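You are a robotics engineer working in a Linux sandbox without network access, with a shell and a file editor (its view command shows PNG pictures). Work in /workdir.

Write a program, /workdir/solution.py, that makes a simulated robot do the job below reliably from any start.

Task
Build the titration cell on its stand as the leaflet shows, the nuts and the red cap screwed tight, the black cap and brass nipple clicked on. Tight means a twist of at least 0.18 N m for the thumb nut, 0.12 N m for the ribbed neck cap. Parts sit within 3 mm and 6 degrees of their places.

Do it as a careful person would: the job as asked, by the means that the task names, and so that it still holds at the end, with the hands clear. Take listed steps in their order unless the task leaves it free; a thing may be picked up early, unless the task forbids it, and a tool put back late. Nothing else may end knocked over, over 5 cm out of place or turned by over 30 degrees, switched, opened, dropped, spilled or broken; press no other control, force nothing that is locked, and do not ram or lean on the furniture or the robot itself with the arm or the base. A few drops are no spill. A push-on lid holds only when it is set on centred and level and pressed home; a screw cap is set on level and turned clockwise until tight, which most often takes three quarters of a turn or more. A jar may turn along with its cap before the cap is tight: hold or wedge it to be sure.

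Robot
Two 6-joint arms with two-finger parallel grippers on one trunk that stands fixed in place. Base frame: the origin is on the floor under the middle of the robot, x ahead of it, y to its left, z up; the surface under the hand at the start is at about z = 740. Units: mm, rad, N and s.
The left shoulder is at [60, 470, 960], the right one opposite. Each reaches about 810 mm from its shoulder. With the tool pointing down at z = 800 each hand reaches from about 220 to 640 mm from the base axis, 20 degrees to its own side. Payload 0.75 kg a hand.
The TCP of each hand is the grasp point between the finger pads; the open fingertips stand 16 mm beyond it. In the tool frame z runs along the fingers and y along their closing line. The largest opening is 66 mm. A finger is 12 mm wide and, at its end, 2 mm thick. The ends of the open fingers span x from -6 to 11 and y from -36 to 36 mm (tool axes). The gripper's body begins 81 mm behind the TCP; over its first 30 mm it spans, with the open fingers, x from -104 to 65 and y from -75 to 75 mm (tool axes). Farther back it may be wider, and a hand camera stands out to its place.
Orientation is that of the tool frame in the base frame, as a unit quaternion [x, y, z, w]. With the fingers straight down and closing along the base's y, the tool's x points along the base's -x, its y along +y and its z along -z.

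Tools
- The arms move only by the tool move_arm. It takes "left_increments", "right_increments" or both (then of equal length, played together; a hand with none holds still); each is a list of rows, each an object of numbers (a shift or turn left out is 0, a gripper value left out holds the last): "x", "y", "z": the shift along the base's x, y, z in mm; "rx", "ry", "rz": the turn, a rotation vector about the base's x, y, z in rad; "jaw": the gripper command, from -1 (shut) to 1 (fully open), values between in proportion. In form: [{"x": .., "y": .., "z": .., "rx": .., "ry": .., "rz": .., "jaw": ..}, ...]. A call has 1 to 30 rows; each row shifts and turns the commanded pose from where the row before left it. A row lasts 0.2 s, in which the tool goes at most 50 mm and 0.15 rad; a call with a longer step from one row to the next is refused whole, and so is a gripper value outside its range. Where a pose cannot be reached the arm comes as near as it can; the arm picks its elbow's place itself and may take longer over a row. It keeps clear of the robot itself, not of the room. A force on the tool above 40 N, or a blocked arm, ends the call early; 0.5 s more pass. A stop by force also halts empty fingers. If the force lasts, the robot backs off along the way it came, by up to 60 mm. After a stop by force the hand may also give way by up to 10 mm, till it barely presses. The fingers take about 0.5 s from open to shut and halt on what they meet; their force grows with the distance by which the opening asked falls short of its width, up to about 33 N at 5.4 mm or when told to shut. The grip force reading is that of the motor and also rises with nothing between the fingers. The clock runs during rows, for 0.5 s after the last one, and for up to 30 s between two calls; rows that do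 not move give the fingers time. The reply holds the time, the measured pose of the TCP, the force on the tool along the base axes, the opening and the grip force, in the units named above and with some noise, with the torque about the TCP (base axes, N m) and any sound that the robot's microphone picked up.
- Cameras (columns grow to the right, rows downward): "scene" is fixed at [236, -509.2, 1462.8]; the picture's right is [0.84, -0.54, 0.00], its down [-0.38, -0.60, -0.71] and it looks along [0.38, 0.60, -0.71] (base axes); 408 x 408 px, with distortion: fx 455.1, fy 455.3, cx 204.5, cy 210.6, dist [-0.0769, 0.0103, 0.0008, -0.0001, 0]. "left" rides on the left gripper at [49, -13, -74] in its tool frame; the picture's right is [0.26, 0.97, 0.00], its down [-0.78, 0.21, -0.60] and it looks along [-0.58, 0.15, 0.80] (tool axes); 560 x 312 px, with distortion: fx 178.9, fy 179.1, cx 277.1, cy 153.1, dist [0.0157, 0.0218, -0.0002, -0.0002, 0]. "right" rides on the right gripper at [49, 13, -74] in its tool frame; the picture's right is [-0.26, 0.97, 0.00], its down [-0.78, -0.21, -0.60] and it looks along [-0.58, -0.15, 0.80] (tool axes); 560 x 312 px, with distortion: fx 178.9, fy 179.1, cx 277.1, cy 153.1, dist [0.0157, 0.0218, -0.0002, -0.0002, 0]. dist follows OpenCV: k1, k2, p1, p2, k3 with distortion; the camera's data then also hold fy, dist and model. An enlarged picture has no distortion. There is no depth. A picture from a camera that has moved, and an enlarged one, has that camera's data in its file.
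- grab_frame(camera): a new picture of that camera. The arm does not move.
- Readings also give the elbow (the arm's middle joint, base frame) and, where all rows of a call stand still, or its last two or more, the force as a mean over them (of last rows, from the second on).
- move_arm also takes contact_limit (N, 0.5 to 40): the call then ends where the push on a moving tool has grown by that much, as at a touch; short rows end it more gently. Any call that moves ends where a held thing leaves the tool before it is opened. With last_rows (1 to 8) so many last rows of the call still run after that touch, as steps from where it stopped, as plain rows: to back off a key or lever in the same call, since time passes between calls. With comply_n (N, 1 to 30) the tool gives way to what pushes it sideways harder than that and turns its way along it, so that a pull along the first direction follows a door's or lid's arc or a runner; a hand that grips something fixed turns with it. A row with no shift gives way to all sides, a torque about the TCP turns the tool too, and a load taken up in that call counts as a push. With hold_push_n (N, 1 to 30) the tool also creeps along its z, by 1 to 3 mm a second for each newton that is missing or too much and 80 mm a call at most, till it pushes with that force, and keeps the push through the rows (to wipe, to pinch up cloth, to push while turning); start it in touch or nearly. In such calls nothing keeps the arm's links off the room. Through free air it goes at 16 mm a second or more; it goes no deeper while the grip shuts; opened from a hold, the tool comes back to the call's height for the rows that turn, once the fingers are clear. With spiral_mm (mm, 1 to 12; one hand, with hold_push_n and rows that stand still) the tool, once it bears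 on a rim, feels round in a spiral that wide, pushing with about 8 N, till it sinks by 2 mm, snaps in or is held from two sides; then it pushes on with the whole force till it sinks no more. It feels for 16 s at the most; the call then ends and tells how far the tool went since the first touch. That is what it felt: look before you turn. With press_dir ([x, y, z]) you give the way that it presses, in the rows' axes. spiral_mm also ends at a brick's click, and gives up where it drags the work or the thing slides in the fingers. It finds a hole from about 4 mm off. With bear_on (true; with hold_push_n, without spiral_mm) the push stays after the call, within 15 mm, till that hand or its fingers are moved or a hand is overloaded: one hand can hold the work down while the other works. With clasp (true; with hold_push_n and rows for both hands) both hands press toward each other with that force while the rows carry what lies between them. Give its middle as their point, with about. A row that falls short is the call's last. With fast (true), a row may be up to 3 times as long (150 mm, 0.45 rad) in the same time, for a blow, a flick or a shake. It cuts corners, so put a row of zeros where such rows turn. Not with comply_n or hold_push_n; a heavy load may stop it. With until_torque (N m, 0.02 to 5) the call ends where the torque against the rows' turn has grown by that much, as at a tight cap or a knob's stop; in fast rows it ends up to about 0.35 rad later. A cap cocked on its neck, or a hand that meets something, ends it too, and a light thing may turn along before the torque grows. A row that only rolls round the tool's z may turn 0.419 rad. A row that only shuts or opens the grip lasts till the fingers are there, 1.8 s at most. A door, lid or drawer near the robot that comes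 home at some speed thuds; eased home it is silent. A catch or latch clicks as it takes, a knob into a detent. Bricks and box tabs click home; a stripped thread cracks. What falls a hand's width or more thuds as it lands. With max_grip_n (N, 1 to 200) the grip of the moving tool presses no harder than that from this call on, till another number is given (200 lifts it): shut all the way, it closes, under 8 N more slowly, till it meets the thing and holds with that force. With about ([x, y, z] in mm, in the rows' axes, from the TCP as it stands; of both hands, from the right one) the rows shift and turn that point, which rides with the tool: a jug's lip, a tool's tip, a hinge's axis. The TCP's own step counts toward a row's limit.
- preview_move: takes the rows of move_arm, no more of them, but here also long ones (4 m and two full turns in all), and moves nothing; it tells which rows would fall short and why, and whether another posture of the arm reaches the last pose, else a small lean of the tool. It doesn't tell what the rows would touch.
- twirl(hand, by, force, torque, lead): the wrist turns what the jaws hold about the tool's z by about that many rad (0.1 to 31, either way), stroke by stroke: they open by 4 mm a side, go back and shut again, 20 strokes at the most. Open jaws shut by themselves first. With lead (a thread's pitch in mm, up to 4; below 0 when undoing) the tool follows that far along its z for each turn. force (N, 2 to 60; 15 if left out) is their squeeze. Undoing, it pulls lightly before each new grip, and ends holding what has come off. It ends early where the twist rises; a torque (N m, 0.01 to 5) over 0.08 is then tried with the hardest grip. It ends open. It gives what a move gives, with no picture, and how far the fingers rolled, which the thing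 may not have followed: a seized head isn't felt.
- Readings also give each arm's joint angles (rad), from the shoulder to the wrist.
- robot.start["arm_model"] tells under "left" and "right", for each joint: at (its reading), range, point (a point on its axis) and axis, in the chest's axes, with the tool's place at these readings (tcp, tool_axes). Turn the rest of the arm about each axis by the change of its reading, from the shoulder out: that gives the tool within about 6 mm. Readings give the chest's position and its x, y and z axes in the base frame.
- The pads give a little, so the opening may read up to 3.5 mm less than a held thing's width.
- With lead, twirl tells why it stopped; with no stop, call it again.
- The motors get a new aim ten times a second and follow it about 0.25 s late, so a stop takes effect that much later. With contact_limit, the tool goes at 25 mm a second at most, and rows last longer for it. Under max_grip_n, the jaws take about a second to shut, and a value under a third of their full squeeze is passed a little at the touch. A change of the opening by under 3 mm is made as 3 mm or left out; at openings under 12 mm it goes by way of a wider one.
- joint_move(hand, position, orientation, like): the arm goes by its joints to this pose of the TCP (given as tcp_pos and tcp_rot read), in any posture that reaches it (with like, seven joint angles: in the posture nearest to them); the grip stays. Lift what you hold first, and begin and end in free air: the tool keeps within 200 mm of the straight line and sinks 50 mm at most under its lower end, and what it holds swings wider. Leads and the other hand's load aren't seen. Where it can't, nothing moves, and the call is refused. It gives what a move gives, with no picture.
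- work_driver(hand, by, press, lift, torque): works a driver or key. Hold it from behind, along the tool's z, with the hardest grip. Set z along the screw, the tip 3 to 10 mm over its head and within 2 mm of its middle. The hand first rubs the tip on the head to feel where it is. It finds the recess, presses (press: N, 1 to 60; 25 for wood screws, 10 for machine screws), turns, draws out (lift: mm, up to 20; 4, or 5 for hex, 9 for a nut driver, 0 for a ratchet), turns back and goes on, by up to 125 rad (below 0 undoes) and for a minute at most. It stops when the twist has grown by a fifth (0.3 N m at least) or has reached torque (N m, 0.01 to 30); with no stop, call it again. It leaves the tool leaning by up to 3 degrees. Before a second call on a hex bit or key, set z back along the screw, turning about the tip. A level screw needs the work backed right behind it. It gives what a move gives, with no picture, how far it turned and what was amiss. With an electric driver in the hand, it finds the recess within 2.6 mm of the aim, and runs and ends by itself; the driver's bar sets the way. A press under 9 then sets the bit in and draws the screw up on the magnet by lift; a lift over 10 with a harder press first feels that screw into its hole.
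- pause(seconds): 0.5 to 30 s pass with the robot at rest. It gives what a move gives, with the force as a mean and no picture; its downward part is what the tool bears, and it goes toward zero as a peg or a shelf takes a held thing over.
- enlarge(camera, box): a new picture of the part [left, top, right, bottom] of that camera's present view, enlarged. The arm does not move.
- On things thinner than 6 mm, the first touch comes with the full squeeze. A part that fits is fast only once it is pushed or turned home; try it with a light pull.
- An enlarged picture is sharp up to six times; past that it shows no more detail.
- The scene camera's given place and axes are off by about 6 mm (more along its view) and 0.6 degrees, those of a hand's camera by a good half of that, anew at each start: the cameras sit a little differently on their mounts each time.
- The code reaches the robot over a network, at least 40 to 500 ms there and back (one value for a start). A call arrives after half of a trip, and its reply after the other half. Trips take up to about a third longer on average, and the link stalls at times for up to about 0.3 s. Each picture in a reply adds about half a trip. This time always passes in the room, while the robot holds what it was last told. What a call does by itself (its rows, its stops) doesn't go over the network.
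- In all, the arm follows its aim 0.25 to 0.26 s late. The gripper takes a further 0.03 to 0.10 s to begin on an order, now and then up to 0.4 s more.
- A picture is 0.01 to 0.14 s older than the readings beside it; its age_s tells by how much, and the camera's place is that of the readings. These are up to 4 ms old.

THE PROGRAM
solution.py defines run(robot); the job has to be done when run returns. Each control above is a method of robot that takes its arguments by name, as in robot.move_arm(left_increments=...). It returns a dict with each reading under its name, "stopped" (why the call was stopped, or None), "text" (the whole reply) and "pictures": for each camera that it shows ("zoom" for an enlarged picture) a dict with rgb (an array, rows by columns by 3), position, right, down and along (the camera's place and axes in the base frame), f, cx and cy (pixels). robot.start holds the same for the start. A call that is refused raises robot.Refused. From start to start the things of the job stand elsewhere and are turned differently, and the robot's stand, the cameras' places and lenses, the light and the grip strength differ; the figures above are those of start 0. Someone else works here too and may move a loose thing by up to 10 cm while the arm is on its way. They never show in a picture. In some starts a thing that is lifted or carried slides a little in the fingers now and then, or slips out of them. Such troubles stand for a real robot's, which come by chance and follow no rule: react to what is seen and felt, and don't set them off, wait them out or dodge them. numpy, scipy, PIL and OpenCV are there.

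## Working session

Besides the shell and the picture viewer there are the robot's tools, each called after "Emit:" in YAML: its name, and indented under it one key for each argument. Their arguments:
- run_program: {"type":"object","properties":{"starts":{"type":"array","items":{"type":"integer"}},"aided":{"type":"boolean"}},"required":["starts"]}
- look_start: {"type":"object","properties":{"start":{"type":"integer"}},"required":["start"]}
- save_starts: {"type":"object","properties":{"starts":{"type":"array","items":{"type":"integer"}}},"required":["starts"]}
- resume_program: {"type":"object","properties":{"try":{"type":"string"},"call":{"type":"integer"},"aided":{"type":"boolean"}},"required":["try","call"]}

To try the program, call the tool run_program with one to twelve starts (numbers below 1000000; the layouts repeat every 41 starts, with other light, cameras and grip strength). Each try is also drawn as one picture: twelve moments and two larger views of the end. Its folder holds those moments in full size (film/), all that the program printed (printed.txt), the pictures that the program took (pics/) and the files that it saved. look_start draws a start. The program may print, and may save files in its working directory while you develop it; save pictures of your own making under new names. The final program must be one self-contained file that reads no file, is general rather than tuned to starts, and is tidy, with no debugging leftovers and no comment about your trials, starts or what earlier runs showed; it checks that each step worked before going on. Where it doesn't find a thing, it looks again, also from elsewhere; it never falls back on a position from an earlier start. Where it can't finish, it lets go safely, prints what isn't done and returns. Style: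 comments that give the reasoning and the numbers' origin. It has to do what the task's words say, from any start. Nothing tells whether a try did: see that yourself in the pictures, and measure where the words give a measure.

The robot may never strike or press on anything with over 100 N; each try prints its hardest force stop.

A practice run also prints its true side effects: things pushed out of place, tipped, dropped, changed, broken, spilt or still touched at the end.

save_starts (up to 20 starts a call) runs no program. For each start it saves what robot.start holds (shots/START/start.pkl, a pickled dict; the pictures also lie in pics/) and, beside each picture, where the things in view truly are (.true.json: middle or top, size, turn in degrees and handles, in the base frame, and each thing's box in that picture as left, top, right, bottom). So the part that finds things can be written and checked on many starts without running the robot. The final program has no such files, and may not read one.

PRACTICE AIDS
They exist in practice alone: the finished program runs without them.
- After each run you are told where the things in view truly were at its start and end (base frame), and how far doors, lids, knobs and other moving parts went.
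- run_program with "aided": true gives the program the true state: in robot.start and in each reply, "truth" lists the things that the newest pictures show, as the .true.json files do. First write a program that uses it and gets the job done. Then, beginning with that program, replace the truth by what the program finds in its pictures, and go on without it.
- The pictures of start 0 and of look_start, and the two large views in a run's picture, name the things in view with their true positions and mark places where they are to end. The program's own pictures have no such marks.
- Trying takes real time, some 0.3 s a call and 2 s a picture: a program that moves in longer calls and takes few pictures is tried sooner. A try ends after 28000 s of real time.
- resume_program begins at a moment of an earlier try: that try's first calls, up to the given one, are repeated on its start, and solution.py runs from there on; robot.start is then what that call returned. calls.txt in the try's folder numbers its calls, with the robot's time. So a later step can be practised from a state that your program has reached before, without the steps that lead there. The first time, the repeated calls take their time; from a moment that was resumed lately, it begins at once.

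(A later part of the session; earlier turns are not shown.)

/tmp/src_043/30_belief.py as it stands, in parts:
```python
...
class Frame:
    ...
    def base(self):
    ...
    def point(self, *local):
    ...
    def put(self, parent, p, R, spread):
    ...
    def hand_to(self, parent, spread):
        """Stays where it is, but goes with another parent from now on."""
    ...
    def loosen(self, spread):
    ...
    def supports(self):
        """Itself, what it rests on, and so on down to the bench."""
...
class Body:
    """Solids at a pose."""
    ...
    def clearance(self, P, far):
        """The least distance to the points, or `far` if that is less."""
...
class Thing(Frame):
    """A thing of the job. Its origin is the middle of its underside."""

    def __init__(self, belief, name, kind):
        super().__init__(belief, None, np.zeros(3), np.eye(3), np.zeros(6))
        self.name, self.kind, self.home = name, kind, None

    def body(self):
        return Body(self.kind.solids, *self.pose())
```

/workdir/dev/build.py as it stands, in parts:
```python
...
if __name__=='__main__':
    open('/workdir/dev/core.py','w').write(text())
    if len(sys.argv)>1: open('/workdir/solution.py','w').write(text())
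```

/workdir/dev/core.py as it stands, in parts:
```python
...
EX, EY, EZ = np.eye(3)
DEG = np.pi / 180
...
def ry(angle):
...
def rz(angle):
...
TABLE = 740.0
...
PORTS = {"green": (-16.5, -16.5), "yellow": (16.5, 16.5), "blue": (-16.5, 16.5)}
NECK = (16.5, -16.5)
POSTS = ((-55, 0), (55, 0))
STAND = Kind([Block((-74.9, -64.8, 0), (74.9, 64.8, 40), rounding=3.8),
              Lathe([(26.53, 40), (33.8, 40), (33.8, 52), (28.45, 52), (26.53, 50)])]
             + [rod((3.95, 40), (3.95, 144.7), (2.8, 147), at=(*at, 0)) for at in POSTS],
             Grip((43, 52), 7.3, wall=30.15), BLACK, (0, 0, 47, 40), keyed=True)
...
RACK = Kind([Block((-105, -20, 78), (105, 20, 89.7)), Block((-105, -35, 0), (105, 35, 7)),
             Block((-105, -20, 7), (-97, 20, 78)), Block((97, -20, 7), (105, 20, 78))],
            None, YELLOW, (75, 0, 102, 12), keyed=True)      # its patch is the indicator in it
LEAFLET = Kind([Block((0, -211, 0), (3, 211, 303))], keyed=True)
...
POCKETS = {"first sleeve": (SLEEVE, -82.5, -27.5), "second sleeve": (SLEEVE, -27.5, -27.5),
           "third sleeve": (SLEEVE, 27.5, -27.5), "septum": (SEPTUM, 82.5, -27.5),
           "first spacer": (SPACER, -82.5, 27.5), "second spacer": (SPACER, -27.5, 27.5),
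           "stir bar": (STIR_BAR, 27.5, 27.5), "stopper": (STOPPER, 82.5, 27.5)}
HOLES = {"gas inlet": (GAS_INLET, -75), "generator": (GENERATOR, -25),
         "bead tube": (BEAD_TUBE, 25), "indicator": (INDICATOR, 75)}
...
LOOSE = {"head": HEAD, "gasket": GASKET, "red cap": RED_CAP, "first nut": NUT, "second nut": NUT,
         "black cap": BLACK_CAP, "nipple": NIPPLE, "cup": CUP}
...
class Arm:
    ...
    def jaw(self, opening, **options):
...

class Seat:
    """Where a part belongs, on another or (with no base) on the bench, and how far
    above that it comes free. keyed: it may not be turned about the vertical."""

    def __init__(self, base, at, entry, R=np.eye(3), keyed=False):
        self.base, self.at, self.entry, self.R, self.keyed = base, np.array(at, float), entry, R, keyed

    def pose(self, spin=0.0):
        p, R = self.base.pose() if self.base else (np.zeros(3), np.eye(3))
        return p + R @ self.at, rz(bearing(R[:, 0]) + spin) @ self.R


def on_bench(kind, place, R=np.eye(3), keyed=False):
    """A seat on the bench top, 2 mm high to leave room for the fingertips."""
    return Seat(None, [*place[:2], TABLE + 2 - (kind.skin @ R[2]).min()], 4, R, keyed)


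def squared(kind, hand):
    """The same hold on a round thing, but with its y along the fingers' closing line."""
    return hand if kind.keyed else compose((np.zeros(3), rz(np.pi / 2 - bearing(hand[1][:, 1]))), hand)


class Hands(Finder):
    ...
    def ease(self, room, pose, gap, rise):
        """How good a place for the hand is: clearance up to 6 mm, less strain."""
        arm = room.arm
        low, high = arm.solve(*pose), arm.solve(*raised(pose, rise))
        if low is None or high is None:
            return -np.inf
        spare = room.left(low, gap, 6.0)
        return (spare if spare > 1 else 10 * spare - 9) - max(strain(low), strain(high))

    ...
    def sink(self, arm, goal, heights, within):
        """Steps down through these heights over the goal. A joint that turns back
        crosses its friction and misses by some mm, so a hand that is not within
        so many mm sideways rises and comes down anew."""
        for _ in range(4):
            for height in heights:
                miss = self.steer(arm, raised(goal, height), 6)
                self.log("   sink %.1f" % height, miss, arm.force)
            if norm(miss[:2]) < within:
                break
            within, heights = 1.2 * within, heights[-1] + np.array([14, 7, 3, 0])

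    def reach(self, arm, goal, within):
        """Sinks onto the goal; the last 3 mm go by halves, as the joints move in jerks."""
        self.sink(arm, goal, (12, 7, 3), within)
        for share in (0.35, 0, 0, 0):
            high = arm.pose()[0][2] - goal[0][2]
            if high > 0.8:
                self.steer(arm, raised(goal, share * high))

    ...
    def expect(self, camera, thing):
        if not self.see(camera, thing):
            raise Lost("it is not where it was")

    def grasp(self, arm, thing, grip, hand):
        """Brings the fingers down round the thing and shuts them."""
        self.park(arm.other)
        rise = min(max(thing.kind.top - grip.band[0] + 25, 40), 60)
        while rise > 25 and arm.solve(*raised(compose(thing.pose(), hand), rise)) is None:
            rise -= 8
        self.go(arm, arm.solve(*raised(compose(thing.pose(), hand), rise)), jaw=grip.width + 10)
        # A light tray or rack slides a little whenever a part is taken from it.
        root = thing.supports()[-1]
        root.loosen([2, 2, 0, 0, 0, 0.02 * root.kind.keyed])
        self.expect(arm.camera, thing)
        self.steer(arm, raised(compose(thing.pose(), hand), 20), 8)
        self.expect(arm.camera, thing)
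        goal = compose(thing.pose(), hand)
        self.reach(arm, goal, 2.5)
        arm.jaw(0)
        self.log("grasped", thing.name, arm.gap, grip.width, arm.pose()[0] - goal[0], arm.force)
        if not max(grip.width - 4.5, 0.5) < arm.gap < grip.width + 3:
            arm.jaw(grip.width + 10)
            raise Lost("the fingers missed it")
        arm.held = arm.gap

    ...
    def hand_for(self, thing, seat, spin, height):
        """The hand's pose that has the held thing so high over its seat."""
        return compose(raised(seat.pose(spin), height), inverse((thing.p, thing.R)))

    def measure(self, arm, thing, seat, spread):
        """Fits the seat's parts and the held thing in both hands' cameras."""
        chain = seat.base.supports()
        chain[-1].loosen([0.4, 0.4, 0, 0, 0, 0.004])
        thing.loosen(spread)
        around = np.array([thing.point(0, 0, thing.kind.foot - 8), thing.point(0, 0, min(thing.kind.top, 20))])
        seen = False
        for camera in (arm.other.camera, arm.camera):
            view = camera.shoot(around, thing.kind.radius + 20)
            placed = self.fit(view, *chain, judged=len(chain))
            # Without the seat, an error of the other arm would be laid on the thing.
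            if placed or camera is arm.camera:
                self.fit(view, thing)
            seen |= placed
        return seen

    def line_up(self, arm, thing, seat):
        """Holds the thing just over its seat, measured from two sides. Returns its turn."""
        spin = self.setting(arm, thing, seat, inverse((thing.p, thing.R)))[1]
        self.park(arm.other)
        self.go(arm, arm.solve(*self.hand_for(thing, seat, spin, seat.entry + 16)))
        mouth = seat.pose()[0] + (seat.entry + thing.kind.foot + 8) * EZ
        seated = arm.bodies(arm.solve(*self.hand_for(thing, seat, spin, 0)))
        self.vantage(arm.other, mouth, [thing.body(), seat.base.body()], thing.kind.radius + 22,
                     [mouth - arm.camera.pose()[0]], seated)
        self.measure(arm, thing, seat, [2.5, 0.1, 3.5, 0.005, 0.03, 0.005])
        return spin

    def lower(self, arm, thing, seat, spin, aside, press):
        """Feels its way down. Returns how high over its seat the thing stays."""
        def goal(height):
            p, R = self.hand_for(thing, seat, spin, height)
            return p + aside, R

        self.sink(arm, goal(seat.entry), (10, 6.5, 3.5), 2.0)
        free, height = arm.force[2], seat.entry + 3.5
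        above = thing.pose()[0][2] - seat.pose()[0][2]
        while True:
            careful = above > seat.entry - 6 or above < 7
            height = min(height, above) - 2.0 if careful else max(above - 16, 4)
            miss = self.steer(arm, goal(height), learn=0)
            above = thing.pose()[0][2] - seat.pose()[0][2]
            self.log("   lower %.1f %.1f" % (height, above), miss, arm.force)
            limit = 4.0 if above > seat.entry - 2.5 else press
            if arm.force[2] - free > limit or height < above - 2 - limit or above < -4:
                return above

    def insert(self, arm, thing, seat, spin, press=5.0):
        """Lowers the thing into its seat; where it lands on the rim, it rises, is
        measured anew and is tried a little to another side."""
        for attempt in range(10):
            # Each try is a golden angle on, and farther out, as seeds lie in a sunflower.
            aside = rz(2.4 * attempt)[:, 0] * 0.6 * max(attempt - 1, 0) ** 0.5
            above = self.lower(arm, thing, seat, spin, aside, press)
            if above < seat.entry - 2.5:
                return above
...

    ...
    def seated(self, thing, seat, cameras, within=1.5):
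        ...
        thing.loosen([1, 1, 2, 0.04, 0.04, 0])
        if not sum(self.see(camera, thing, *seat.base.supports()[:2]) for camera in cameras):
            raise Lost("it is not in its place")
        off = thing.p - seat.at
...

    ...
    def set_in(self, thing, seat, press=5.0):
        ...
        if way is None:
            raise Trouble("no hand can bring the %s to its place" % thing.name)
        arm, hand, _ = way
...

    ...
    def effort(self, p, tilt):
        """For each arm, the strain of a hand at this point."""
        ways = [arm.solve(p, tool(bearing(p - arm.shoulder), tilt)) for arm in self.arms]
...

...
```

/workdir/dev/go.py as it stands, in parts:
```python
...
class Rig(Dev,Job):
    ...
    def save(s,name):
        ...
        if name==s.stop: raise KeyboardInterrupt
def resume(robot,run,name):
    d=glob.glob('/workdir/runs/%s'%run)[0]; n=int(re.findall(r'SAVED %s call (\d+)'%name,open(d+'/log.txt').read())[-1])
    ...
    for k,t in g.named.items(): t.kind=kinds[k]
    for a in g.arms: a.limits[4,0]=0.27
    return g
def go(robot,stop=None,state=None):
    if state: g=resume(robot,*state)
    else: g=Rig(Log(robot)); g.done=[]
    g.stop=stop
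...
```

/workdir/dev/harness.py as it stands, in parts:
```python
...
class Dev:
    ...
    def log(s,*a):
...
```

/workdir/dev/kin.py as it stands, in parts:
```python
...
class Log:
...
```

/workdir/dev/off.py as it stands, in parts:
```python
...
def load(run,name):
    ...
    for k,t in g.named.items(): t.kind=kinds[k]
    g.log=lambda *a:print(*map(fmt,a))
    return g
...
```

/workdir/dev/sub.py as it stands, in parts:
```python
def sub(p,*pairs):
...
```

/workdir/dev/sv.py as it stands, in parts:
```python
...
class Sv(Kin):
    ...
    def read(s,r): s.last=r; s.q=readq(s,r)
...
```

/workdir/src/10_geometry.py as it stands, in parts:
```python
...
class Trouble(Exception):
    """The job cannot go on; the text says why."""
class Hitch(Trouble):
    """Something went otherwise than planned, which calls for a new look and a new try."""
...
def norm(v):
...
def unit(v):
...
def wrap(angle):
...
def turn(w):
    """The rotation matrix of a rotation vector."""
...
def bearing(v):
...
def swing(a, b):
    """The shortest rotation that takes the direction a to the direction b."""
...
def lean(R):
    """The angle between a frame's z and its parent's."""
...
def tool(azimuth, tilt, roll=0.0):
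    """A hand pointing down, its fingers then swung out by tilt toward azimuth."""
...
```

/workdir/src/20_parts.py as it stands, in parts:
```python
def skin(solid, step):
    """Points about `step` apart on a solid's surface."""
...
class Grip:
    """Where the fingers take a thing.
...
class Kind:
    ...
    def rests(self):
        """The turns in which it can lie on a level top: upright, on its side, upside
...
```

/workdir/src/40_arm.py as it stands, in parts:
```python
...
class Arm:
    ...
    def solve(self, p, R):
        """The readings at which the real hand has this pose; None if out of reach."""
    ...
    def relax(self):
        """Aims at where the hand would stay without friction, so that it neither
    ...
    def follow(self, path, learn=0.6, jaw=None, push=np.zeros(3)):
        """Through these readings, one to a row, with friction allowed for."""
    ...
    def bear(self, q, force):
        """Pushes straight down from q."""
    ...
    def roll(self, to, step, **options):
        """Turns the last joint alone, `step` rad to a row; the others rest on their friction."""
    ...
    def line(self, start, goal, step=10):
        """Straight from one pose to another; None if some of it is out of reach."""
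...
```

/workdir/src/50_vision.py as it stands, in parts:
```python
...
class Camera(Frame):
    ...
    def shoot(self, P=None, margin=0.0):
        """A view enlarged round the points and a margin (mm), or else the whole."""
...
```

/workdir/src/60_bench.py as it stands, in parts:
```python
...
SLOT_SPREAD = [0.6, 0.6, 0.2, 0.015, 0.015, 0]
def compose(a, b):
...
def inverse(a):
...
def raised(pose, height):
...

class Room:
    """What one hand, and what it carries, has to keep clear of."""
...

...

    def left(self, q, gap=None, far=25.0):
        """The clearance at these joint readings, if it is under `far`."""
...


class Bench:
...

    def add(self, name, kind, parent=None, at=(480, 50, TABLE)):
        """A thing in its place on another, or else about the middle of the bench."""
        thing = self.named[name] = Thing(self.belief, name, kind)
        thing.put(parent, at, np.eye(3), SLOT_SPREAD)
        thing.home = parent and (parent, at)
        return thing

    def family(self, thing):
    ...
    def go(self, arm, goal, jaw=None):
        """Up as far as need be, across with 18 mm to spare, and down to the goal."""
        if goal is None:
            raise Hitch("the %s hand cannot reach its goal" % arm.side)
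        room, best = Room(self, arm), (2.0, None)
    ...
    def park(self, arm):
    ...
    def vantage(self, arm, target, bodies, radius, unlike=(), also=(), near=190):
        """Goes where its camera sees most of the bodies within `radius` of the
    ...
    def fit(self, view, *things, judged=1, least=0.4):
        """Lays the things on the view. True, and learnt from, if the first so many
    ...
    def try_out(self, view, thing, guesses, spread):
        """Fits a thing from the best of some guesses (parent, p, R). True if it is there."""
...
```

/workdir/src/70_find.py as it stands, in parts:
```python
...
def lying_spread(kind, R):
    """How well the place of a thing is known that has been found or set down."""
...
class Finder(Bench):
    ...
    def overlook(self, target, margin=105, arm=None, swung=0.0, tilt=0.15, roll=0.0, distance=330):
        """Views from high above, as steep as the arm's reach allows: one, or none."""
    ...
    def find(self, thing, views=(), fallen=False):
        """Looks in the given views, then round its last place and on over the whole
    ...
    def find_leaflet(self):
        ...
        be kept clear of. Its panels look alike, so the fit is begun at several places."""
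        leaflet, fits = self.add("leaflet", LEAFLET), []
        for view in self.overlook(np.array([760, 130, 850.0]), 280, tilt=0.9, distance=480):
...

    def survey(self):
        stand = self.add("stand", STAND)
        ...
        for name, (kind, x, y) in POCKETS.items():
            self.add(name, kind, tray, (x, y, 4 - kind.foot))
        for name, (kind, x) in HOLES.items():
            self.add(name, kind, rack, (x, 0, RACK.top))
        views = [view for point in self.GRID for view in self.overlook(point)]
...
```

```bash
cd /workdir && cat > /tmp/e.py <<'E'
import sys,re; sys.path.insert(0,'/workdir/dev')
from sub import sub
s=open('/workdir/src/70_find.py').read()
a=s.index('        leaflet, fits = self.add("leaflet"'); b=s.index('    def survey(self):')
s=s[:a]+'''        leaflet = self.add("leaflet", LEAFLET)
        guesses = [(None, (720, y, TABLE + 3), ry(30 * DEG)) for y in range(-40, 260, 35)]
        for tilt, arm in itertools.product((0.9, 0.7, 0.5), self.arms):
            for view in self.overlook(np.array([760, 130, 850.0]), 280, arm, tilt=tilt, distance=480):
                if self.try_out(view, leaflet, guesses, [15, 12, 2, 0.005, 0.01, 0.04]):
                    self.log("leaflet", leaflet.p)
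                    self.things.append(leaflet)
                    return

'''+s[b:]
open('/workdir/src/70_find.py','w').write(s)
E
python3 /tmp/e.py
cat > src/80_skills.py <<'E'


# ----------------------------------------------------------------------------
# Planning: which hand takes a part, how, and by way of which place.
# ----------------------------------------------------------------------------

class Seat:
    """Where a part belongs, on another or (with no base) on the bench, and how far
    above that it comes free. keyed: it may not be turned about the vertical.
    play: by how much the fingers open there."""

    def __init__(self, base, at, entry, R=np.eye(3), keyed=False, play=8.0):
        self.base, self.at, self.entry, self.R = base, np.array(at, float), entry, R
        self.keyed, self.play = keyed, play

    def pose(self, spin=0.0):
        p, R = self.base.pose() if self.base else (np.zeros(3), np.eye(3))
        return p + R @ self.at, rz(bearing(R[:, 0]) + spin) @ self.R


def on_bench(kind, place, R, keyed=False):
    """Seats on the bench top, 2 mm high to leave room for the fingertips. A round
    thing on its side gets two, as a hand may have it by either half."""
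    at = np.r_[place[:2] - R[:2] @ kind.skin.mean(0), TABLE + 2 - (kind.skin @ R[2]).min()]
    return [Seat(None, at, 4, R @ rz(half), keyed) for half in (0, np.pi)[:1 + (lean(R) > 0.3)]]


def squared(kind, hand):
    """The same hold on a round thing, but with its y along the fingers' closing line."""
    return hand if kind.keyed else compose((np.zeros(3), rz(np.pi / 2 - bearing(hand[1][:, 1]))), hand)


# A way to bring a thing to a seat; `hand` is the hand's pose in the thing's axes. Its ease
# is 12 at best. At -20 the fingers, whose model is on the stout side, cut 1.5 mm into something.
Way = collections.namedtuple("Way", "ease arm hand seat")
NO_WAY = Way(-20.0, None, None, None)


class Planner(Finder):
    TILTS = np.array([0, 10, 20, 28, 35, 42, 50, 57]) * DEG
    SWINGS = np.array([0, 12, -12, 25, -25, 40, -40, 55, -55, 75, -75]) * DEG

    def ease(self, room, pose, gap, rise):
        """How good a place for the hand is: clearance up to 6 mm, less strain."""
        arm = room.arm
        low = arm.solve(*pose)
        strain = max(arm.strain(low), arm.strain(arm.solve(*raised(pose, rise))))
        if strain == np.inf:
            return -np.inf
        spare = room.left(low, gap, 6.0)
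        return (spare if spare > 1 else 10 * spare - 9) - strain

    def grasps(self, arm, thing, grip, tilt, rise):
        """Ways to take a thing at this tilt, the easiest first: their ease, and the hand."""
        room, pose = Room(self, arm, skip=[] if thing.kind.keyed else [thing], alone=True), thing.pose()
        ahead, axis, ways = bearing(thing.point(*grip.at, 0) - arm.shoulder), pose[1][:, 2], []
        turns = [(ahead + swung, tilt) for swung in self.SWINGS]
        if abs(axis[2]) < 0.7:
            turns = itertools.product((bearing(axis), bearing(-axis)), {tilt, -tilt})
        floor = pose[0][2] + (thing.kind.skin @ pose[1][2]).min()
        for azimuth, slant in turns:
            R = tool(azimuth, slant)
            for place in grip.places(pose[1].T @ R):
                # The fingertips stay 1.2 mm over what the thing rests on.
                p = thing.point(*place)
                p -= R[:, 2] * max(floor + 1.2 + 5 * np.sin(tilt) - (p + R @ [3.5, 0, 16])[2], 0) / np.cos(tilt)
                ways.append((self.ease(room, (p, R), grip.width + 10, rise) - 0.5 * abs(wrap(azimuth - ahead)),
                             compose(inverse(pose), (p, R))))
        return sorted(ways, key=lambda way: -way[0])

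    def setting(self, arm, thing, seat, hand):
        """The ease of the best turn of a thing in its seat for a hand that holds it so, and that turn."""
        room, pose, hand = Room(self, arm, skip=[thing], alone=True), seat.pose(), squared(thing.kind, hand)
        ahead = bearing(pose[0] - arm.shoulder) - bearing(pose[1] @ hand[1][:, 1]) + np.pi / 2
        swings = [wrap(-ahead)] if seat.keyed else self.SWINGS if seat.base else np.arange(-165, 170, 15) * DEG
        return max((self.ease(room, compose(seat.pose(ahead + swung), hand), thing.kind.grip.width + seat.play,
                              seat.entry + 25) - 0.5 * abs(swung), ahead + swung) for swung in swings)

    def plan(self, thing, seats):
        """The way that suits both the taking and the setting best."""
        kind, best = thing.kind, NO_WAY
        if thing.parent in self.arms:
            holds = [(6.0, thing.parent, inverse((thing.p, thing.R)))]
        else:
            # A wide thing, held off its middle, turns in a tilted grip more readily.
            holds = [(ease - (8 if kind.radius > 30 else 2) * tilt, arm, hand)
                     for arm, tilt in itertools.product(self.arms, self.TILTS) for ease, hand in
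                     self.grasps(arm, thing, kind.grip, tilt, 30 - kind.foot)[:None if kind.keyed else 4]]
        for (ease, arm, hand), seat in itertools.product(sorted(holds, key=lambda hold: -hold[0]), seats):
            if ease + 6 > best.ease:
                way = Way(ease + self.setting(arm, thing, seat, hand)[0], arm, hand, seat)
                best = max(best, way, key=lambda way: way.ease)
        return best

    def effort(self, p, tilt):
        """For each arm, the strain of a hand at this point."""
        return np.array([min(arm.strain(arm.solve(p, tool(bearing(p - arm.shoulder), tilt))), 100)
                         for arm in self.arms])

    def free_places(self, thing, ends, avoid=()):
        """Three places on the bench with some 45 mm of room round the thing, where an
        upright hand can take it from, or bring it to, each of the ends."""
        bodies = [t.body() for t in self.things if t is not thing] + list(avoid)
        efforts = [np.minimum(self.effort(end + 30 * EZ, 0.3), self.effort(end + 30 * EZ, 0.7) + 3) for end in ends]
        room, places = thing.body().size + 45, []

        def worth(p):
            here = self.effort(p + 20 * EZ, 0)
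            return (min(body.clearance(p[None], room) for body in bodies)
                    - 2 * sum((here + effort).min() for effort in efforts) - 0.02 * norm(p - ends[0]))

        grid = [np.array([x, y, TABLE + 5]) for x in range(290, 600, 20) for y in range(-280, 480, 20)]
        for p in sorted(grid, key=worth, reverse=True):
            if len(places) < 3 and all(norm(p - other) > 50 for other in places):
                places.append(p)
        return places

    def detour(self, thing, seats):
        """The best two ways, to a place on the bench and on from there to one of the seats."""
        kind, now, best = thing.kind, (thing.parent, thing.p, thing.R), (NO_WAY, NO_WAY)
        turns = [(rz(heading * DEG) @ rest, lean(rest) > 1) for rest in kind.rests() if lean(rest) < 2.2
                 for heading in range(0, 360, 30 if lean(rest) > 1 else 360)]
        for place in self.free_places(thing, [thing.pose()[0], seats[0].pose()[0]]):
            for R, keyed in turns:
                first = self.plan(thing, on_bench(kind, place, R, keyed))
                if first.arm:
                    # Supposing it lay there:
                    spin = self.setting(first.arm, thing, first.seat, first.hand)[1]
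                    thing.parent, (thing.p, thing.R) = None, raised(first.seat.pose(spin), -2)
                    best = max(best, (first, self.plan(thing, seats)), key=lambda ways: sum(w.ease for w in ways))
                    thing.parent, thing.p, thing.R = now
            if min(way.ease for way in best) > 0:
                break
        return best


# ----------------------------------------------------------------------------
# Handling: taking a part, and setting it into its seat.
# ----------------------------------------------------------------------------

class Hands(Planner):
    # How far a thing may have slid between the pads: along them, and turning about the closing line.
    SLIDE = np.array([2.5, 0.1, 3.5, 0.005, 0.03, 0.005])

    def steer(self, arm, goal, step=4.0, **options):
        """Straight to the goal. Returns by how much the hand has missed it."""
        path = arm.line(arm.pose(), goal, step)
        if path is None:
            raise Hitch("the %s hand cannot reach its goal" % arm.side)
        arm.follow(path, **options)
        return arm.pose()[0] - goal[0]

    def sink(self, arm, goal, heights, within):
        """Steps down through these heights over the goal. A joint that turns back
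        crosses its friction and misses by some mm, so a hand that is not within
        so many mm sideways rises and comes down anew."""
        for _ in range(4):
            for height in heights:
                miss = self.steer(arm, raised(goal, height), 6)
                self.log("   sink %.1f" % height, miss, arm.force)
            if norm(miss[:2]) < within:
                break
            within, heights = 1.2 * within, heights[-1] + np.array([14, 7, 3, 0])

    def reach(self, arm, goal, within):
        """Sinks onto the goal; the last 3 mm go by halves, as the joints move in jerks."""
        self.sink(arm, goal, (12, 7, 3), within)
        for share in (0.35, 0, 0, 0):
            high = arm.pose()[0][2] - goal[0][2]
            if high > 0.8:
                self.steer(arm, raised(goal, share * high))

    def rise(self, arm, height):
        self.steer(arm, raised(arm.pose(), height), 6, learn=0.3)

    def see(self, camera, thing, *others):
        return self.fit(camera.shoot(thing.body().corners, 10), thing, *others)

    def expect(self, camera, thing):
        if not self.see(camera, thing):
            raise Hitch("it is not where it was")

    def grasp(self, arm, thing, grip, hand):
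        """Brings the fingers down round the thing and shuts them."""
        self.park(arm.other)
        rise = min(max(thing.kind.top - grip.band[0] + 25, 40), 60)
        while rise > 25 and arm.solve(*raised(compose(thing.pose(), hand), rise)) is None:
            rise -= 8
        self.go(arm, arm.solve(*raised(compose(thing.pose(), hand), rise)), jaw=grip.width + 10)
        # A light tray or rack slides a little whenever a part is taken from it.
        root = thing.supports()[-1]
        root.loosen([2, 2, 0, 0, 0, 0.02 * root.kind.keyed])
        self.expect(arm.camera, thing)
        self.steer(arm, raised(compose(thing.pose(), hand), 20), 8)
        self.expect(arm.camera, thing)
        goal = compose(thing.pose(), hand)
        self.reach(arm, goal, 2.5)
        arm.jaw(0)
        self.log("grasped", thing.name, arm.gap, grip.width, arm.pose()[0] - goal[0], arm.force)
        if not max(grip.width - 4.5, 0.5) < arm.gap < grip.width + 3:
            arm.jaw(grip.width + 10)
            raise Hitch("the fingers missed it")
        arm.held = arm.gap

    def take(self, thing, way):
        """Lifts a thing clear of a pocket, a hole or its seat, and of low things near it."""
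        arm, kind = way.arm, thing.kind
        if thing.parent is arm:
            return
        lift = max(28 - kind.foot * (lean(thing.pose()[1]) < 1), (way.seat.entry + 12) * (thing.parent is way.seat.base))
        self.grasp(arm, thing, kind.grip, way.hand)
        thing.hand_to(arm, [1, 0.3, 1, 0.015, 0.03, 0.015])
        # The pads have drawn it to the middle between them, and square to them.
        local = np.r_[kind.grip.at, kind.grip.band[0] + 4]
        held, R = thing.p + thing.R @ local, swing(thing.R[:, 2], unit(thing.R[:, 2] * [1, 0, 1])) @ thing.R
        held[1] = np.sign(held[1]) * kind.grip.wall
        thing.p, thing.R = inverse(squared(kind, inverse((held - R @ local, R))))
        self.rise(arm, lift)
        self.log("lifted", arm.gap, arm.force)

    def refit(self, arm, thing):
        """Seeks a held thing that has turned between the pads. True if it is found."""
        pads = np.array([3.5, 0, 11])
        guesses = [(arm, pads + ry(a) @ (thing.p - pads), ry(a) @ thing.R) for a in np.arange(-90, 91, 10) * DEG]
        view = arm.camera.shoot(arm.point(*pads)[None], thing.body().size + 20)
        found = self.try_out(view, thing, guesses, [3.5, 0.3, 4.5, 0.01, 0.08, 0.01])
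        if not found:
            thing.put(*guesses[len(guesses) // 2], self.SLIDE)
        return found

    def hand_for(self, thing, seat, spin, height):
        """The hand's pose that has the held thing so high over its seat."""
        return compose(raised(seat.pose(spin), height), inverse((thing.p, thing.R)))

    def measure(self, arm, thing, seat, spread):
        """Fits the seat's parts and the held thing in both hands' cameras."""
        chain = seat.base.supports()
        chain[-1].loosen([0.4, 0.4, 0, 0, 0, 0.004])
        thing.loosen(spread)
        around = np.array([thing.point(0, 0, thing.kind.foot - 8), thing.point(0, 0, min(thing.kind.top, 20))])
        seat_seen = thing_seen = False
        for camera in (arm.other.camera, arm.camera):
            view = camera.shoot(around, thing.kind.radius + 20)
            placed = self.fit(view, *chain, judged=len(chain))
            seat_seen |= placed
            # Without the seat, an error of the other arm would be laid on the thing.
            thing_seen |= (placed or camera is arm.camera) and self.fit(view, thing)
        if not (seat_seen and thing_seen):
            raise Hitch("it has slid in the fingers" if seat_seen else "its seat is not where it was")

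    def line_up(self, arm, thing, seat):
        """Holds the thing just over its seat, measured from two sides. Returns its turn."""
        spin = self.setting(arm, thing, seat, inverse((thing.p, thing.R)))[1]
        self.park(arm.other)
        self.go(arm, arm.solve(*self.hand_for(thing, seat, spin, seat.entry + 16)))
        mouth = seat.pose()[0] + (seat.entry + thing.kind.foot + 8) * EZ
        seated = arm.bodies(arm.solve(*self.hand_for(thing, seat, spin, 0)))
        self.vantage(arm.other, mouth, [thing.body(), seat.base.body()], thing.kind.radius + 22,
                     [mouth - arm.camera.pose()[0]], seated)
        self.measure(arm, thing, seat, self.SLIDE)
        return spin

    def lower(self, arm, thing, seat, spin, aside, press):
        """Feels its way down. Returns how high over its seat the thing stays."""
        def goal(height):
            p, R = self.hand_for(thing, seat, spin, height)
            return p + aside, R

        self.sink(arm, goal(seat.entry), (10, 6.5, 3.5), 2.0)
        free, height = arm.force[2], seat.entry + 3.5
        above = thing.pose()[0][2] - seat.pose()[0][2]
        while True:
            careful = above > seat.entry - 6 or above < 7
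            height = min(height, above) - 2.0 if careful else max(above - 16, 4)
            miss = self.steer(arm, goal(height), learn=0)
            above = thing.pose()[0][2] - seat.pose()[0][2]
            self.log("   lower %.1f %.1f" % (height, above), miss, arm.force)
            limit = 4.0 if above > seat.entry - 2.5 else press
            if arm.force[2] - free > limit or height < above - 2 - limit or above < -4:
                return above

    def insert(self, arm, thing, seat, spin, press):
        """Lowers the thing into its seat; where it lands on the rim, it rises, is
        measured anew and is tried a little to another side."""
        for attempt in range(12):
            # Each try is a golden angle on, and farther out, as seeds lie in a sunflower.
            aside = rz(2.4 * attempt)[:, 0] * 0.5 * max(attempt - 1, 0) ** 0.5
            above = self.lower(arm, thing, seat, spin, aside, press)
            if above < seat.entry - 2.5:
                return above
            self.steer(arm, self.hand_for(thing, seat, spin, seat.entry + 13), learn=0.3)
            self.measure(arm, thing, seat, [0.5, 0.1, 1, 0.02, 0.03, 0.005])
        raise Hitch("it does not go into its place")

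    def release(self, arm, thing, seat, spin, above=0.0):
        arm.jaw(thing.kind.grip.width + seat.play)
        thing.put(seat.base, seat.at + above * EZ, rz(spin) @ seat.R, [0.5, 0.5, 0.5, 0.01, 0.01, 0.01])
        self.rise(arm, min(thing.kind.top - thing.kind.grip.band[0] + 20, 40))

    def shift(self, thing, way):
        """Brings a thing to a seat on the bench."""
        arm, seat = way.arm, way.seat
        self.take(thing, way)
        spin = self.setting(arm, thing, seat, inverse((thing.p, thing.R)))[1]
        self.go(arm, arm.solve(*self.hand_for(thing, seat, spin, 25)))
        thing.loosen(self.SLIDE)
        self.see(arm.camera, thing)
        self.lower(arm, thing, seat, spin, np.zeros(3), 3.0)
        self.release(arm, thing, seat, spin, -2)
        thing.put(None, thing.p, thing.R, lying_spread(thing.kind, thing.R))
        self.expect(arm.camera, thing)

    def put_down(self, thing, avoid=()):
        """Brings a thing to a free place on the bench. Where the hand cannot turn it
        to any side that it rests on, it is let go leaning on its foot."""
        places = self.free_places(thing, [thing.pose()[0]], avoid)
        for R in thing.kind.rests() + [ry(angle) for angle in (1.2, 0.8, 0.4, 0)]:
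            way = self.plan(thing, [seat for place in places for seat in on_bench(thing.kind, place, R)])
            if way.arm:
                return self.shift(thing, way)
        raise Trouble("no hand can set the %s down" % thing.name)

    def fetch(self, thing, seats):
        """Takes a thing so that it can be set into one of the seats, if need be
        after setting it down elsewhere or on another side. Returns the way."""
        for _ in range(4):
            way = self.plan(thing, seats)
            first, second = self.detour(thing, seats) if way.ease < -5 else (NO_WAY, NO_WAY)
            self.log("plan", thing.name, *[(round(w.ease), w.arm.side, round(lean(-w.hand[1]) / DEG)) for w in (way, first, second) if w.arm])
            if way.arm and min(first.ease, second.ease) < way.ease + 3:
                self.take(thing, way)
                return way
            if not first.arm:
                break
            self.shift(thing, first)
        raise Trouble("no hand can bring the %s to its place" % thing.name)

    def seated(self, thing, seat, cameras=(), within=1.5):
        """True if a thing sits level in its seat, no more than so many mm too high,
        as the cameras measure it or, with none given, as it was last seen."""
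        if thing.parent is not seat.base:
            return False
        if cameras:
            thing.loosen([1, 1, 2, 0.04, 0.04, 0])
            if not sum(self.see(camera, thing, *seat.base.supports()[:2]) for camera in cameras):
                raise Hitch("it is not in its place")
        off = thing.p - seat.at
        self.log("SEATED", thing.name, off, lean(thing.R) / DEG)
        if norm(off[:2]) > 2.5 or off[2] > within or lean(thing.R) > 5 * DEG:
            return False
        # It bears on its seat, unless a thread or a catch holds it up.
        thing.put(seat.base, thing.p - (within <= 1.5) * off[2] * EZ,
                  rz(bearing(thing.R[:, 0])), [0.3, 0.3, 0.15, 0.001, 0.001, 0.005 * thing.kind.keyed])
        return True

    def place(self, thing, seat, within=1.5, press=5.0):
        """Sets a thing into its seat, unless it is there. True if it then sits well."""
        if self.seated(thing, seat, (), within):
            return True
        arm = self.fetch(thing, [seat]).arm
        spin = self.line_up(arm, thing, seat)
        self.save(thing.name + " over")
        above = self.insert(arm, thing, seat, spin, press)
        self.release(arm, thing, seat, spin, np.clip(above, 0, within) if within > 1.5 else 0)
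        return self.seated(thing, seat, [arm.other.camera, arm.camera], within)
E
cat > src/82_fasten.py <<'E'


# ----------------------------------------------------------------------------
# Fastening: screwing tight and pressing home.
# ----------------------------------------------------------------------------

class Fitter(Hands):
    STROKE = 2.7      # the last joint turns to 3.05 rad either way

    def upright(self, arm, seat):
        """Readings for a hand that stands on the seat's axis, at the start of a
        stroke, with its tips 7.5 mm over the seat: clear of it, and on the
        part both before and after its way down the thread."""
        p = seat.pose()[0] + (7.5 + 16) * EZ
        q = arm.solve(p, tool(bearing(p - arm.shoulder), 0))
        return None if q is None else np.r_[q[:5], -arm.sign * self.STROKE]

    def twist(self, arm, torque):
        """Turns on in small steps. True once the mean of three readings, whose
        noise is 0.03 N m, shows the torque; False if the stroke runs out first."""
        def felt(by):
            return arm.roll(arm.sign * arm.aim[5] + by, 0.1)[arm.side + "_torque"][2]

        reading = felt(0)
        while not (reading > torque - 0.03 and np.mean([reading, felt(0), felt(0)]) >= torque):
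            self.log("   twist", reading, arm.force, arm.gap)
            if arm.sign * arm.aim[5] > self.STROKE + 0.15:
                return False
            reading = felt(0.05)
        self.log("   twist", reading, arm.force, arm.gap)
        return True

    def screw_on(self, thing, seat, torque):
        """Sets a part on the start of its thread and turns it until it is tight."""
        if not self.place(thing, seat, seat.entry - 2.5):
            return False
        arm = min(self.arms, key=lambda arm: arm.strain(self.upright(arm, seat)))
        if self.upright(arm, seat) is None:
            raise Trouble("no hand can stand over the " + thing.name)
        wide = thing.kind.grip.width + 9
        self.park(arm.other)
        self.go(arm, arm.solve(*raised(arm.pose(self.upright(arm, seat)), 36)), jaw=wide)
        thing.loosen([0.5, 0.5, 1, 0, 0, 0])
        self.see(arm.camera, thing, seat.base)
        goal = arm.pose(self.upright(arm, seat))
        self.steer(arm, raised(goal, 20), 6)
        self.reach(arm, goal, 1.5)
        arm.relax()
        # A nut takes about seven strokes and the cap three.
        for stroke in range(12):
            self.log("stroke", stroke, thing.p[2] - seat.at[2], arm.pose()[0] - goal[0], arm.force)
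            arm.jaw(0)
            if abs(arm.gap - thing.kind.grip.width) > 4.5:
                arm.jaw(wide)
                raise Hitch("the fingers missed it")
            # A stop comes 0.35 s late, so the last two turns go slowly: at 0.07 rad
            # to a row the cap, which firms by 1.5 N m per rad, gains 0.18 N m meanwhile.
            snug = arm.roll(self.STROKE, 0.4 if thing.p[2] - seat.at[2] > 2.5 else 0.07, until_torque=0.1)["stopped"]
            tight = snug and self.twist(arm, torque)
            self.log("  turned", arm.gap, arm.sign * arm.q[5], bool(snug), tight)
            arm.jaw(wide)
            arm.roll(-self.STROKE, 0.4)
            thing.loosen([0, 0, 1.5, 0, 0, 0])
            self.see(arm.camera, thing)
            if tight and thing.p[2] - seat.at[2] < 2.5:
                break
            if tight:
                # Stiff while still high, it sits cocked; a stroke backward lets it drop level.
                arm.roll(self.STROKE, 0.4)
                arm.jaw(0)
                arm.roll(-self.STROKE, 0.2)
                arm.jaw(wide)
        self.rise(arm, 35)
        thing.supports()[-1].loosen([2, 2, 0, 0, 0, 0.03])
        return tight and self.seated(thing, seat, [arm.camera], 2.5)

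    def press(self, thing, grip):
        """Presses on a part with shut fingertips, as pads that only hold it by its
        sides slide before it snaps. Returns the arm."""
        _, arm, hand = max(((ease - 8 * tilt, arm, hand) for arm in self.arms for tilt in self.TILTS[:4]
                            for ease, hand in self.grasps(arm, thing, grip, tilt, 35)), key=lambda way: way[0])
        self.park(arm.other)
        self.go(arm, arm.solve(*raised(compose(thing.pose(), hand), 30)), jaw=16)
        thing.loosen([0.5, 0.5, 0, 0, 0, 0])
        self.expect(arm.camera, thing)
        goal = compose(thing.pose(), hand)
        self.sink(arm, goal, (16, 10, 6, 2.5), 1.2)
        arm.jaw(0)
        self.steer(arm, goal, learn=0)
        # The task gives 6 to 30 N for a push fit; the robot stops at 40. The
        # joints' friction takes up to half of the force that is asked for.
        for force in range(2, 62, 4):
            if arm.snapped or arm.force[2] > 33 or arm.bear(arm.solve(*goal), force)["stopped"]:
                break
            self.log("   bear", force, arm.pose()[0] - goal[0], arm.force, arm.gap)
        arm.relax()
        arm.jaw(16)
        self.rise(arm, 30)
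        return arm

    def click_on(self, thing, seat, grip):
        """Sets a part on its pin and presses it until it is heard to snap. Its catch
        takes anywhere in the last 2 mm, so the height alone does not tell."""
        if not any(arm.snapped for arm in self.arms):
            if not self.place(thing, seat, 4.0, 3.0):
                return False
        if not any(arm.snapped for arm in self.arms):
            self.seated(thing, seat, [self.press(thing, grip).camera], 4.0)
        return any(arm.snapped for arm in self.arms)
E
cat > src/90_job.py <<'E'


# ----------------------------------------------------------------------------
# The job.
# ----------------------------------------------------------------------------

class Job(Fitter):
    def __init__(self, robot):
        super().__init__(robot)
        self.done = []

    # --- when something is amiss ---

    def confirm(self, thing):
        """Looks at the stand, the tray or the rack from above, and seeks it if it has gone."""
        thing.loosen([3, 3, 0, 0, 0, 0.03])
        views = self.overlook(thing.point(0, 0, thing.kind.top / 2), thing.kind.radius + 15, tilt=0.45, distance=300)
        if not sum(self.fit(view, *[t for t in self.family(thing) if t in self.things]) for view in views):
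            self.find(thing)

    def stuck_in(self, thing, base, at, entry):
        """Looks whether a thing sits in a seat or a pocket, perhaps high or leaning."""
        leans = [np.eye(3)] + [turn(size * rz(k * np.pi / 3)[0]) for size in (0.25, 0.5) for k in range(6)]
        foot, last = thing.kind.foot * EZ, (thing.parent, thing.p, thing.R)
        turned = rz(bearing(thing.R[:, 0]) * (thing.parent is base))
        guesses = ([(base, at + foot - W @ foot, W @ turned) for W in leans]
                   + [(base, at + height * EZ, turned) for height in np.linspace(0, entry, 2 + int(entry / 8))[1:]])
        middle = base.point(*at + (thing.kind.top + entry) / 2 * EZ)
        for swung in (0, 0.7, -0.7):
            for view in self.overlook(middle, thing.body().size + 12, None, swung, 0.5, distance=190 + thing.body().size):
                if self.try_out(view, thing, guesses, [1.5, 1.5, 3, 0.07, 0.07, 0]):
                    return True
                thing.put(*last, np.zeros(6))
        return False

    def recover(self, thing, seat):
        """Finds out how things stand after a hitch: whether the stand is still in its
        place, how the thing is held, or else where it has got to."""
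        self.confirm(self.named["stand"])
        arm = thing.parent if thing.parent in self.arms else None
        if thing.kind is STAND:
            return
        if arm and arm.held:
            if not self.refit(arm, thing):
                self.put_down(thing)
            return
        self.things = [t for t in self.things if t is not thing]
        thing.put(None, *thing.pose(), np.zeros(6))
        self.save("lost")
        slots = [thing.home, seat if seat and not lean(seat.R) else None]
        for slot in sorted(filter(None, slots), key=lambda slot: norm(slot.pose()[0] - thing.p)):
            if slot is thing.home:
                self.confirm(slot.base)
            if self.stuck_in(thing, slot.base, slot.at, slot.entry):
                self.things.append(thing)
                return
        self.find(thing, fallen=True)

    def persist(self, thing, seat, step):
        """Does a step until it tells that it has worked."""
        hitch = None
        for _ in range(8):
            try:
                if hitch:
                    self.recover(thing, seat)
                hitch = None
                if step():
                    return
                self.log("AGAIN", thing.name)
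            except Hitch as new:
                self.log("LOST", thing.name, new)
                hitch = new
        raise Trouble("the %s does not come right: %s" % (thing.name, hitch or "it is not as it should be"))

    # --- the stand's place ---

    def workplace(self, stand):
        """Screwing needs an upright hand, which cannot reach the middle of the bench.
        Returns the nearest place for the stand where it can, and what lies in the way."""
        home, R = stand.pose()
        screws = [R @ (*at, 190) for at in (*POSTS, NECK)]
        foot = STAND.skin[STAND.skin[:, 2] < 12][::2] @ R.T
        others = [(t, t.body()) for t in self.things if t.parent is None and t is not stand]

        places = []
        for x, y in itertools.product(range(360, 540, 10), range(0, 170, 10)):
            p = np.array([x, y, TABLE])
            cost = (sum(self.effort(p + at, 0).min() for at in screws)
                    + self.effort(p + 150 * EZ, 0.1).min()       # one hand reaches into the cup,
                    + self.effort(p + 200 * EZ, 0.6).max())      # and both reach the top of the cell
            places.append((cost + 0.02 * norm(p - home), p))
        best = 100, None, None
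        for cost, p in sorted(places, key=lambda place: place[0]):
            if cost < best[0]:
                swept = np.vstack([foot + at for at in np.linspace(home, p, 2 + int(norm(p - home) / 20))[1:]])
                near = [t for t, body in others if body.clearance(swept, 20) < 20]
                cost += sum(4 if t.name in LOOSE else np.inf for t in near)
                best = min(best, (cost, p, near), key=lambda place: place[0])
        self.log("workplace", best[0], home, best[1], [t.name for t in best[2] or ()])
        if best[1] is None:
            raise Trouble("there is no place for the stand within reach")
        return best[1:]

    def drag(self, stand, place):
        """Slides the stand by the wall of its ring, which is low enough not to tip it."""
        _, arm, hand = max(((min(ease, self.ease(room, compose((place, stand.R), hand), 10, 50)) - 2 * tilt, room.arm, hand)
                            for room in [Room(self, arm, self.things, alone=True) for arm in self.arms]
                            for tilt in self.TILTS for ease, hand in self.grasps(room.arm, stand, STAND.grip, tilt, 50)),
                           key=lambda way: way[0])
        self.grasp(arm, stand, STAND.grip, hand)
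        goal = compose((place, stand.R), hand)
        # The stand's friction is about 14 N; a pull that is too strong would carry it too far.
        for force in range(9, 30, 3):
            short = (goal[0] - arm.pose()[0]) * [1, 1, 0]
            self.log("   drag", force, short, arm.force)
            if short @ unit(place - stand.p) < 4:
                break
            self.steer(arm, goal, 6, learn=0, push=force * unit(short))
        arm.relax()
        arm.jaw(STAND.grip.width + 10)
        stand.put(None, np.r_[(arm.pose()[0] - stand.R @ hand[0])[:2], TABLE], stand.R, [4, 4, 0.05, 0, 0, 0.1])
        self.rise(arm, 50)
        self.confirm(stand)
        self.log("dragged", stand.p - place, bearing(stand.R[:, 0]) / DEG)

    def pull_near(self, stand):
        place, in_the_way = self.workplace(stand)
        track = [Body(STAND.solids, p, stand.R) for p in np.linspace(stand.p, place, 4)]
        for thing in in_the_way:
            self.persist(thing, None, lambda: self.put_down(thing, track) or True)
        if norm(stand.p - place) > 12:
            self.drag(stand, place)
        return norm(stand.p - place) <= 12

    # --- the steps ---

    def lay_in(self, bar, seat):
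        """The stir bar is to lie in the cup, along the line of the posts. It is let go
        36 mm over the bottom, which is as deep in the cup as the fingers can reach."""
        cup, drop = seat.base, 36
        along = bearing(cup.pose()[1].T @ self.named["stand"].R[:, 0])
        turns = [rz(along + end) @ ry(side * np.pi / 2) for end in (0, np.pi) for side in (1, -1)]
        way = self.fetch(bar, [Seat(cup, seat.at + drop * EZ - R[:, 2] * bar.kind.top / 2, seat.entry + 4 - drop, R,
                                    keyed=True, play=4) for R in turns])
        arm, over = way.arm, way.seat
        spin = self.line_up(arm, bar, over)
        self.sink(arm, self.hand_for(bar, over, spin, 0), (over.entry, 20, 10, 4, 0), 1.0)
        self.log("bar at", cup.body().local(bar.point(0, 0, 12.5)), arm.force)
        arm.jaw(bar.kind.grip.width + over.play)
        bar.put(cup, over.at - drop * EZ, over.R, [5, 5, 0.05, 0, 0, 0.2])
        self.rise(arm, over.entry + 10)
        for view in self.overlook(cup.point(0, 0, 20), 30, arm, distance=230):
            self.fit(view, bar, cup)
        self.log("SEATED bar", (bar.point(0, 0, 12.5) - cup.pose()[0]) @ self.named["stand"].R, wrap(2 * (bearing(bar.R[:, 2]) - along)) / 2 / DEG)
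        return True

    def steps(self):
        """The leaflet's steps 2 to 11: what to do with which part, its seat, and more.
        The entries are the lengths by which two parts overlap."""
        t = self.named
        stand, cup, head = t["stand"], t["cup"], t["head"]
        for ordinal, at in zip(("first", "second"), POSTS):
            yield self.place, ordinal + " spacer", Seat(stand, (*at, 40), 107)
        yield self.place, "cup", Seat(stand, (0, 0, 40), 12)
        # The bar goes in before the gasket narrows the cup's mouth.
        yield self.lay_in, "stir bar", Seat(cup, (0, 0, 7.5), 68, ry(np.pi / 2))
        yield self.place, "gasket", Seat(cup, (0, 0, 75), 6.2)
        yield self.place, "head", Seat(stand, (0, 0, 119.6), 27.4, keyed=True)
        # The torques leave 0.1 N m for the reading's noise and the wrist's own friction.
        for ordinal, at in zip(("first", "second"), POSTS):
            yield self.screw_on, ordinal + " nut", Seat(stand, (*at, 133.6), 13.4), 0.3
        yield self.place, "septum", Seat(head, (*NECK, 28), 9.6)
        yield self.screw_on, "red cap", Seat(head, (*NECK, 17), 16), 0.22
        # The red cap bars the right hand from the yellow port, which therefore gets
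        # the sleeve that is nearest to the left hand.
        sleeves = {"yellow": "first sleeve", "blue": "second sleeve", "green": "third sleeve"}
        for colour, name in sleeves.items():
            yield self.place, name, Seat(head, (*PORTS[colour], 14), 12.5)
        # The far ports come first, so that the hand need not reach over tall parts.
        for name, colour in (("generator", "blue"), ("indicator", "yellow"), ("gas inlet", "green")):
            yield self.place, name, Seat(t[sleeves[colour]], (0, 0, 8.5), -t[name].kind.foot)
        yield self.click_on, "nipple", Seat(t["gas inlet"], (0, 0, 19.7), 8), Grip((12.7, 25), 5.8)
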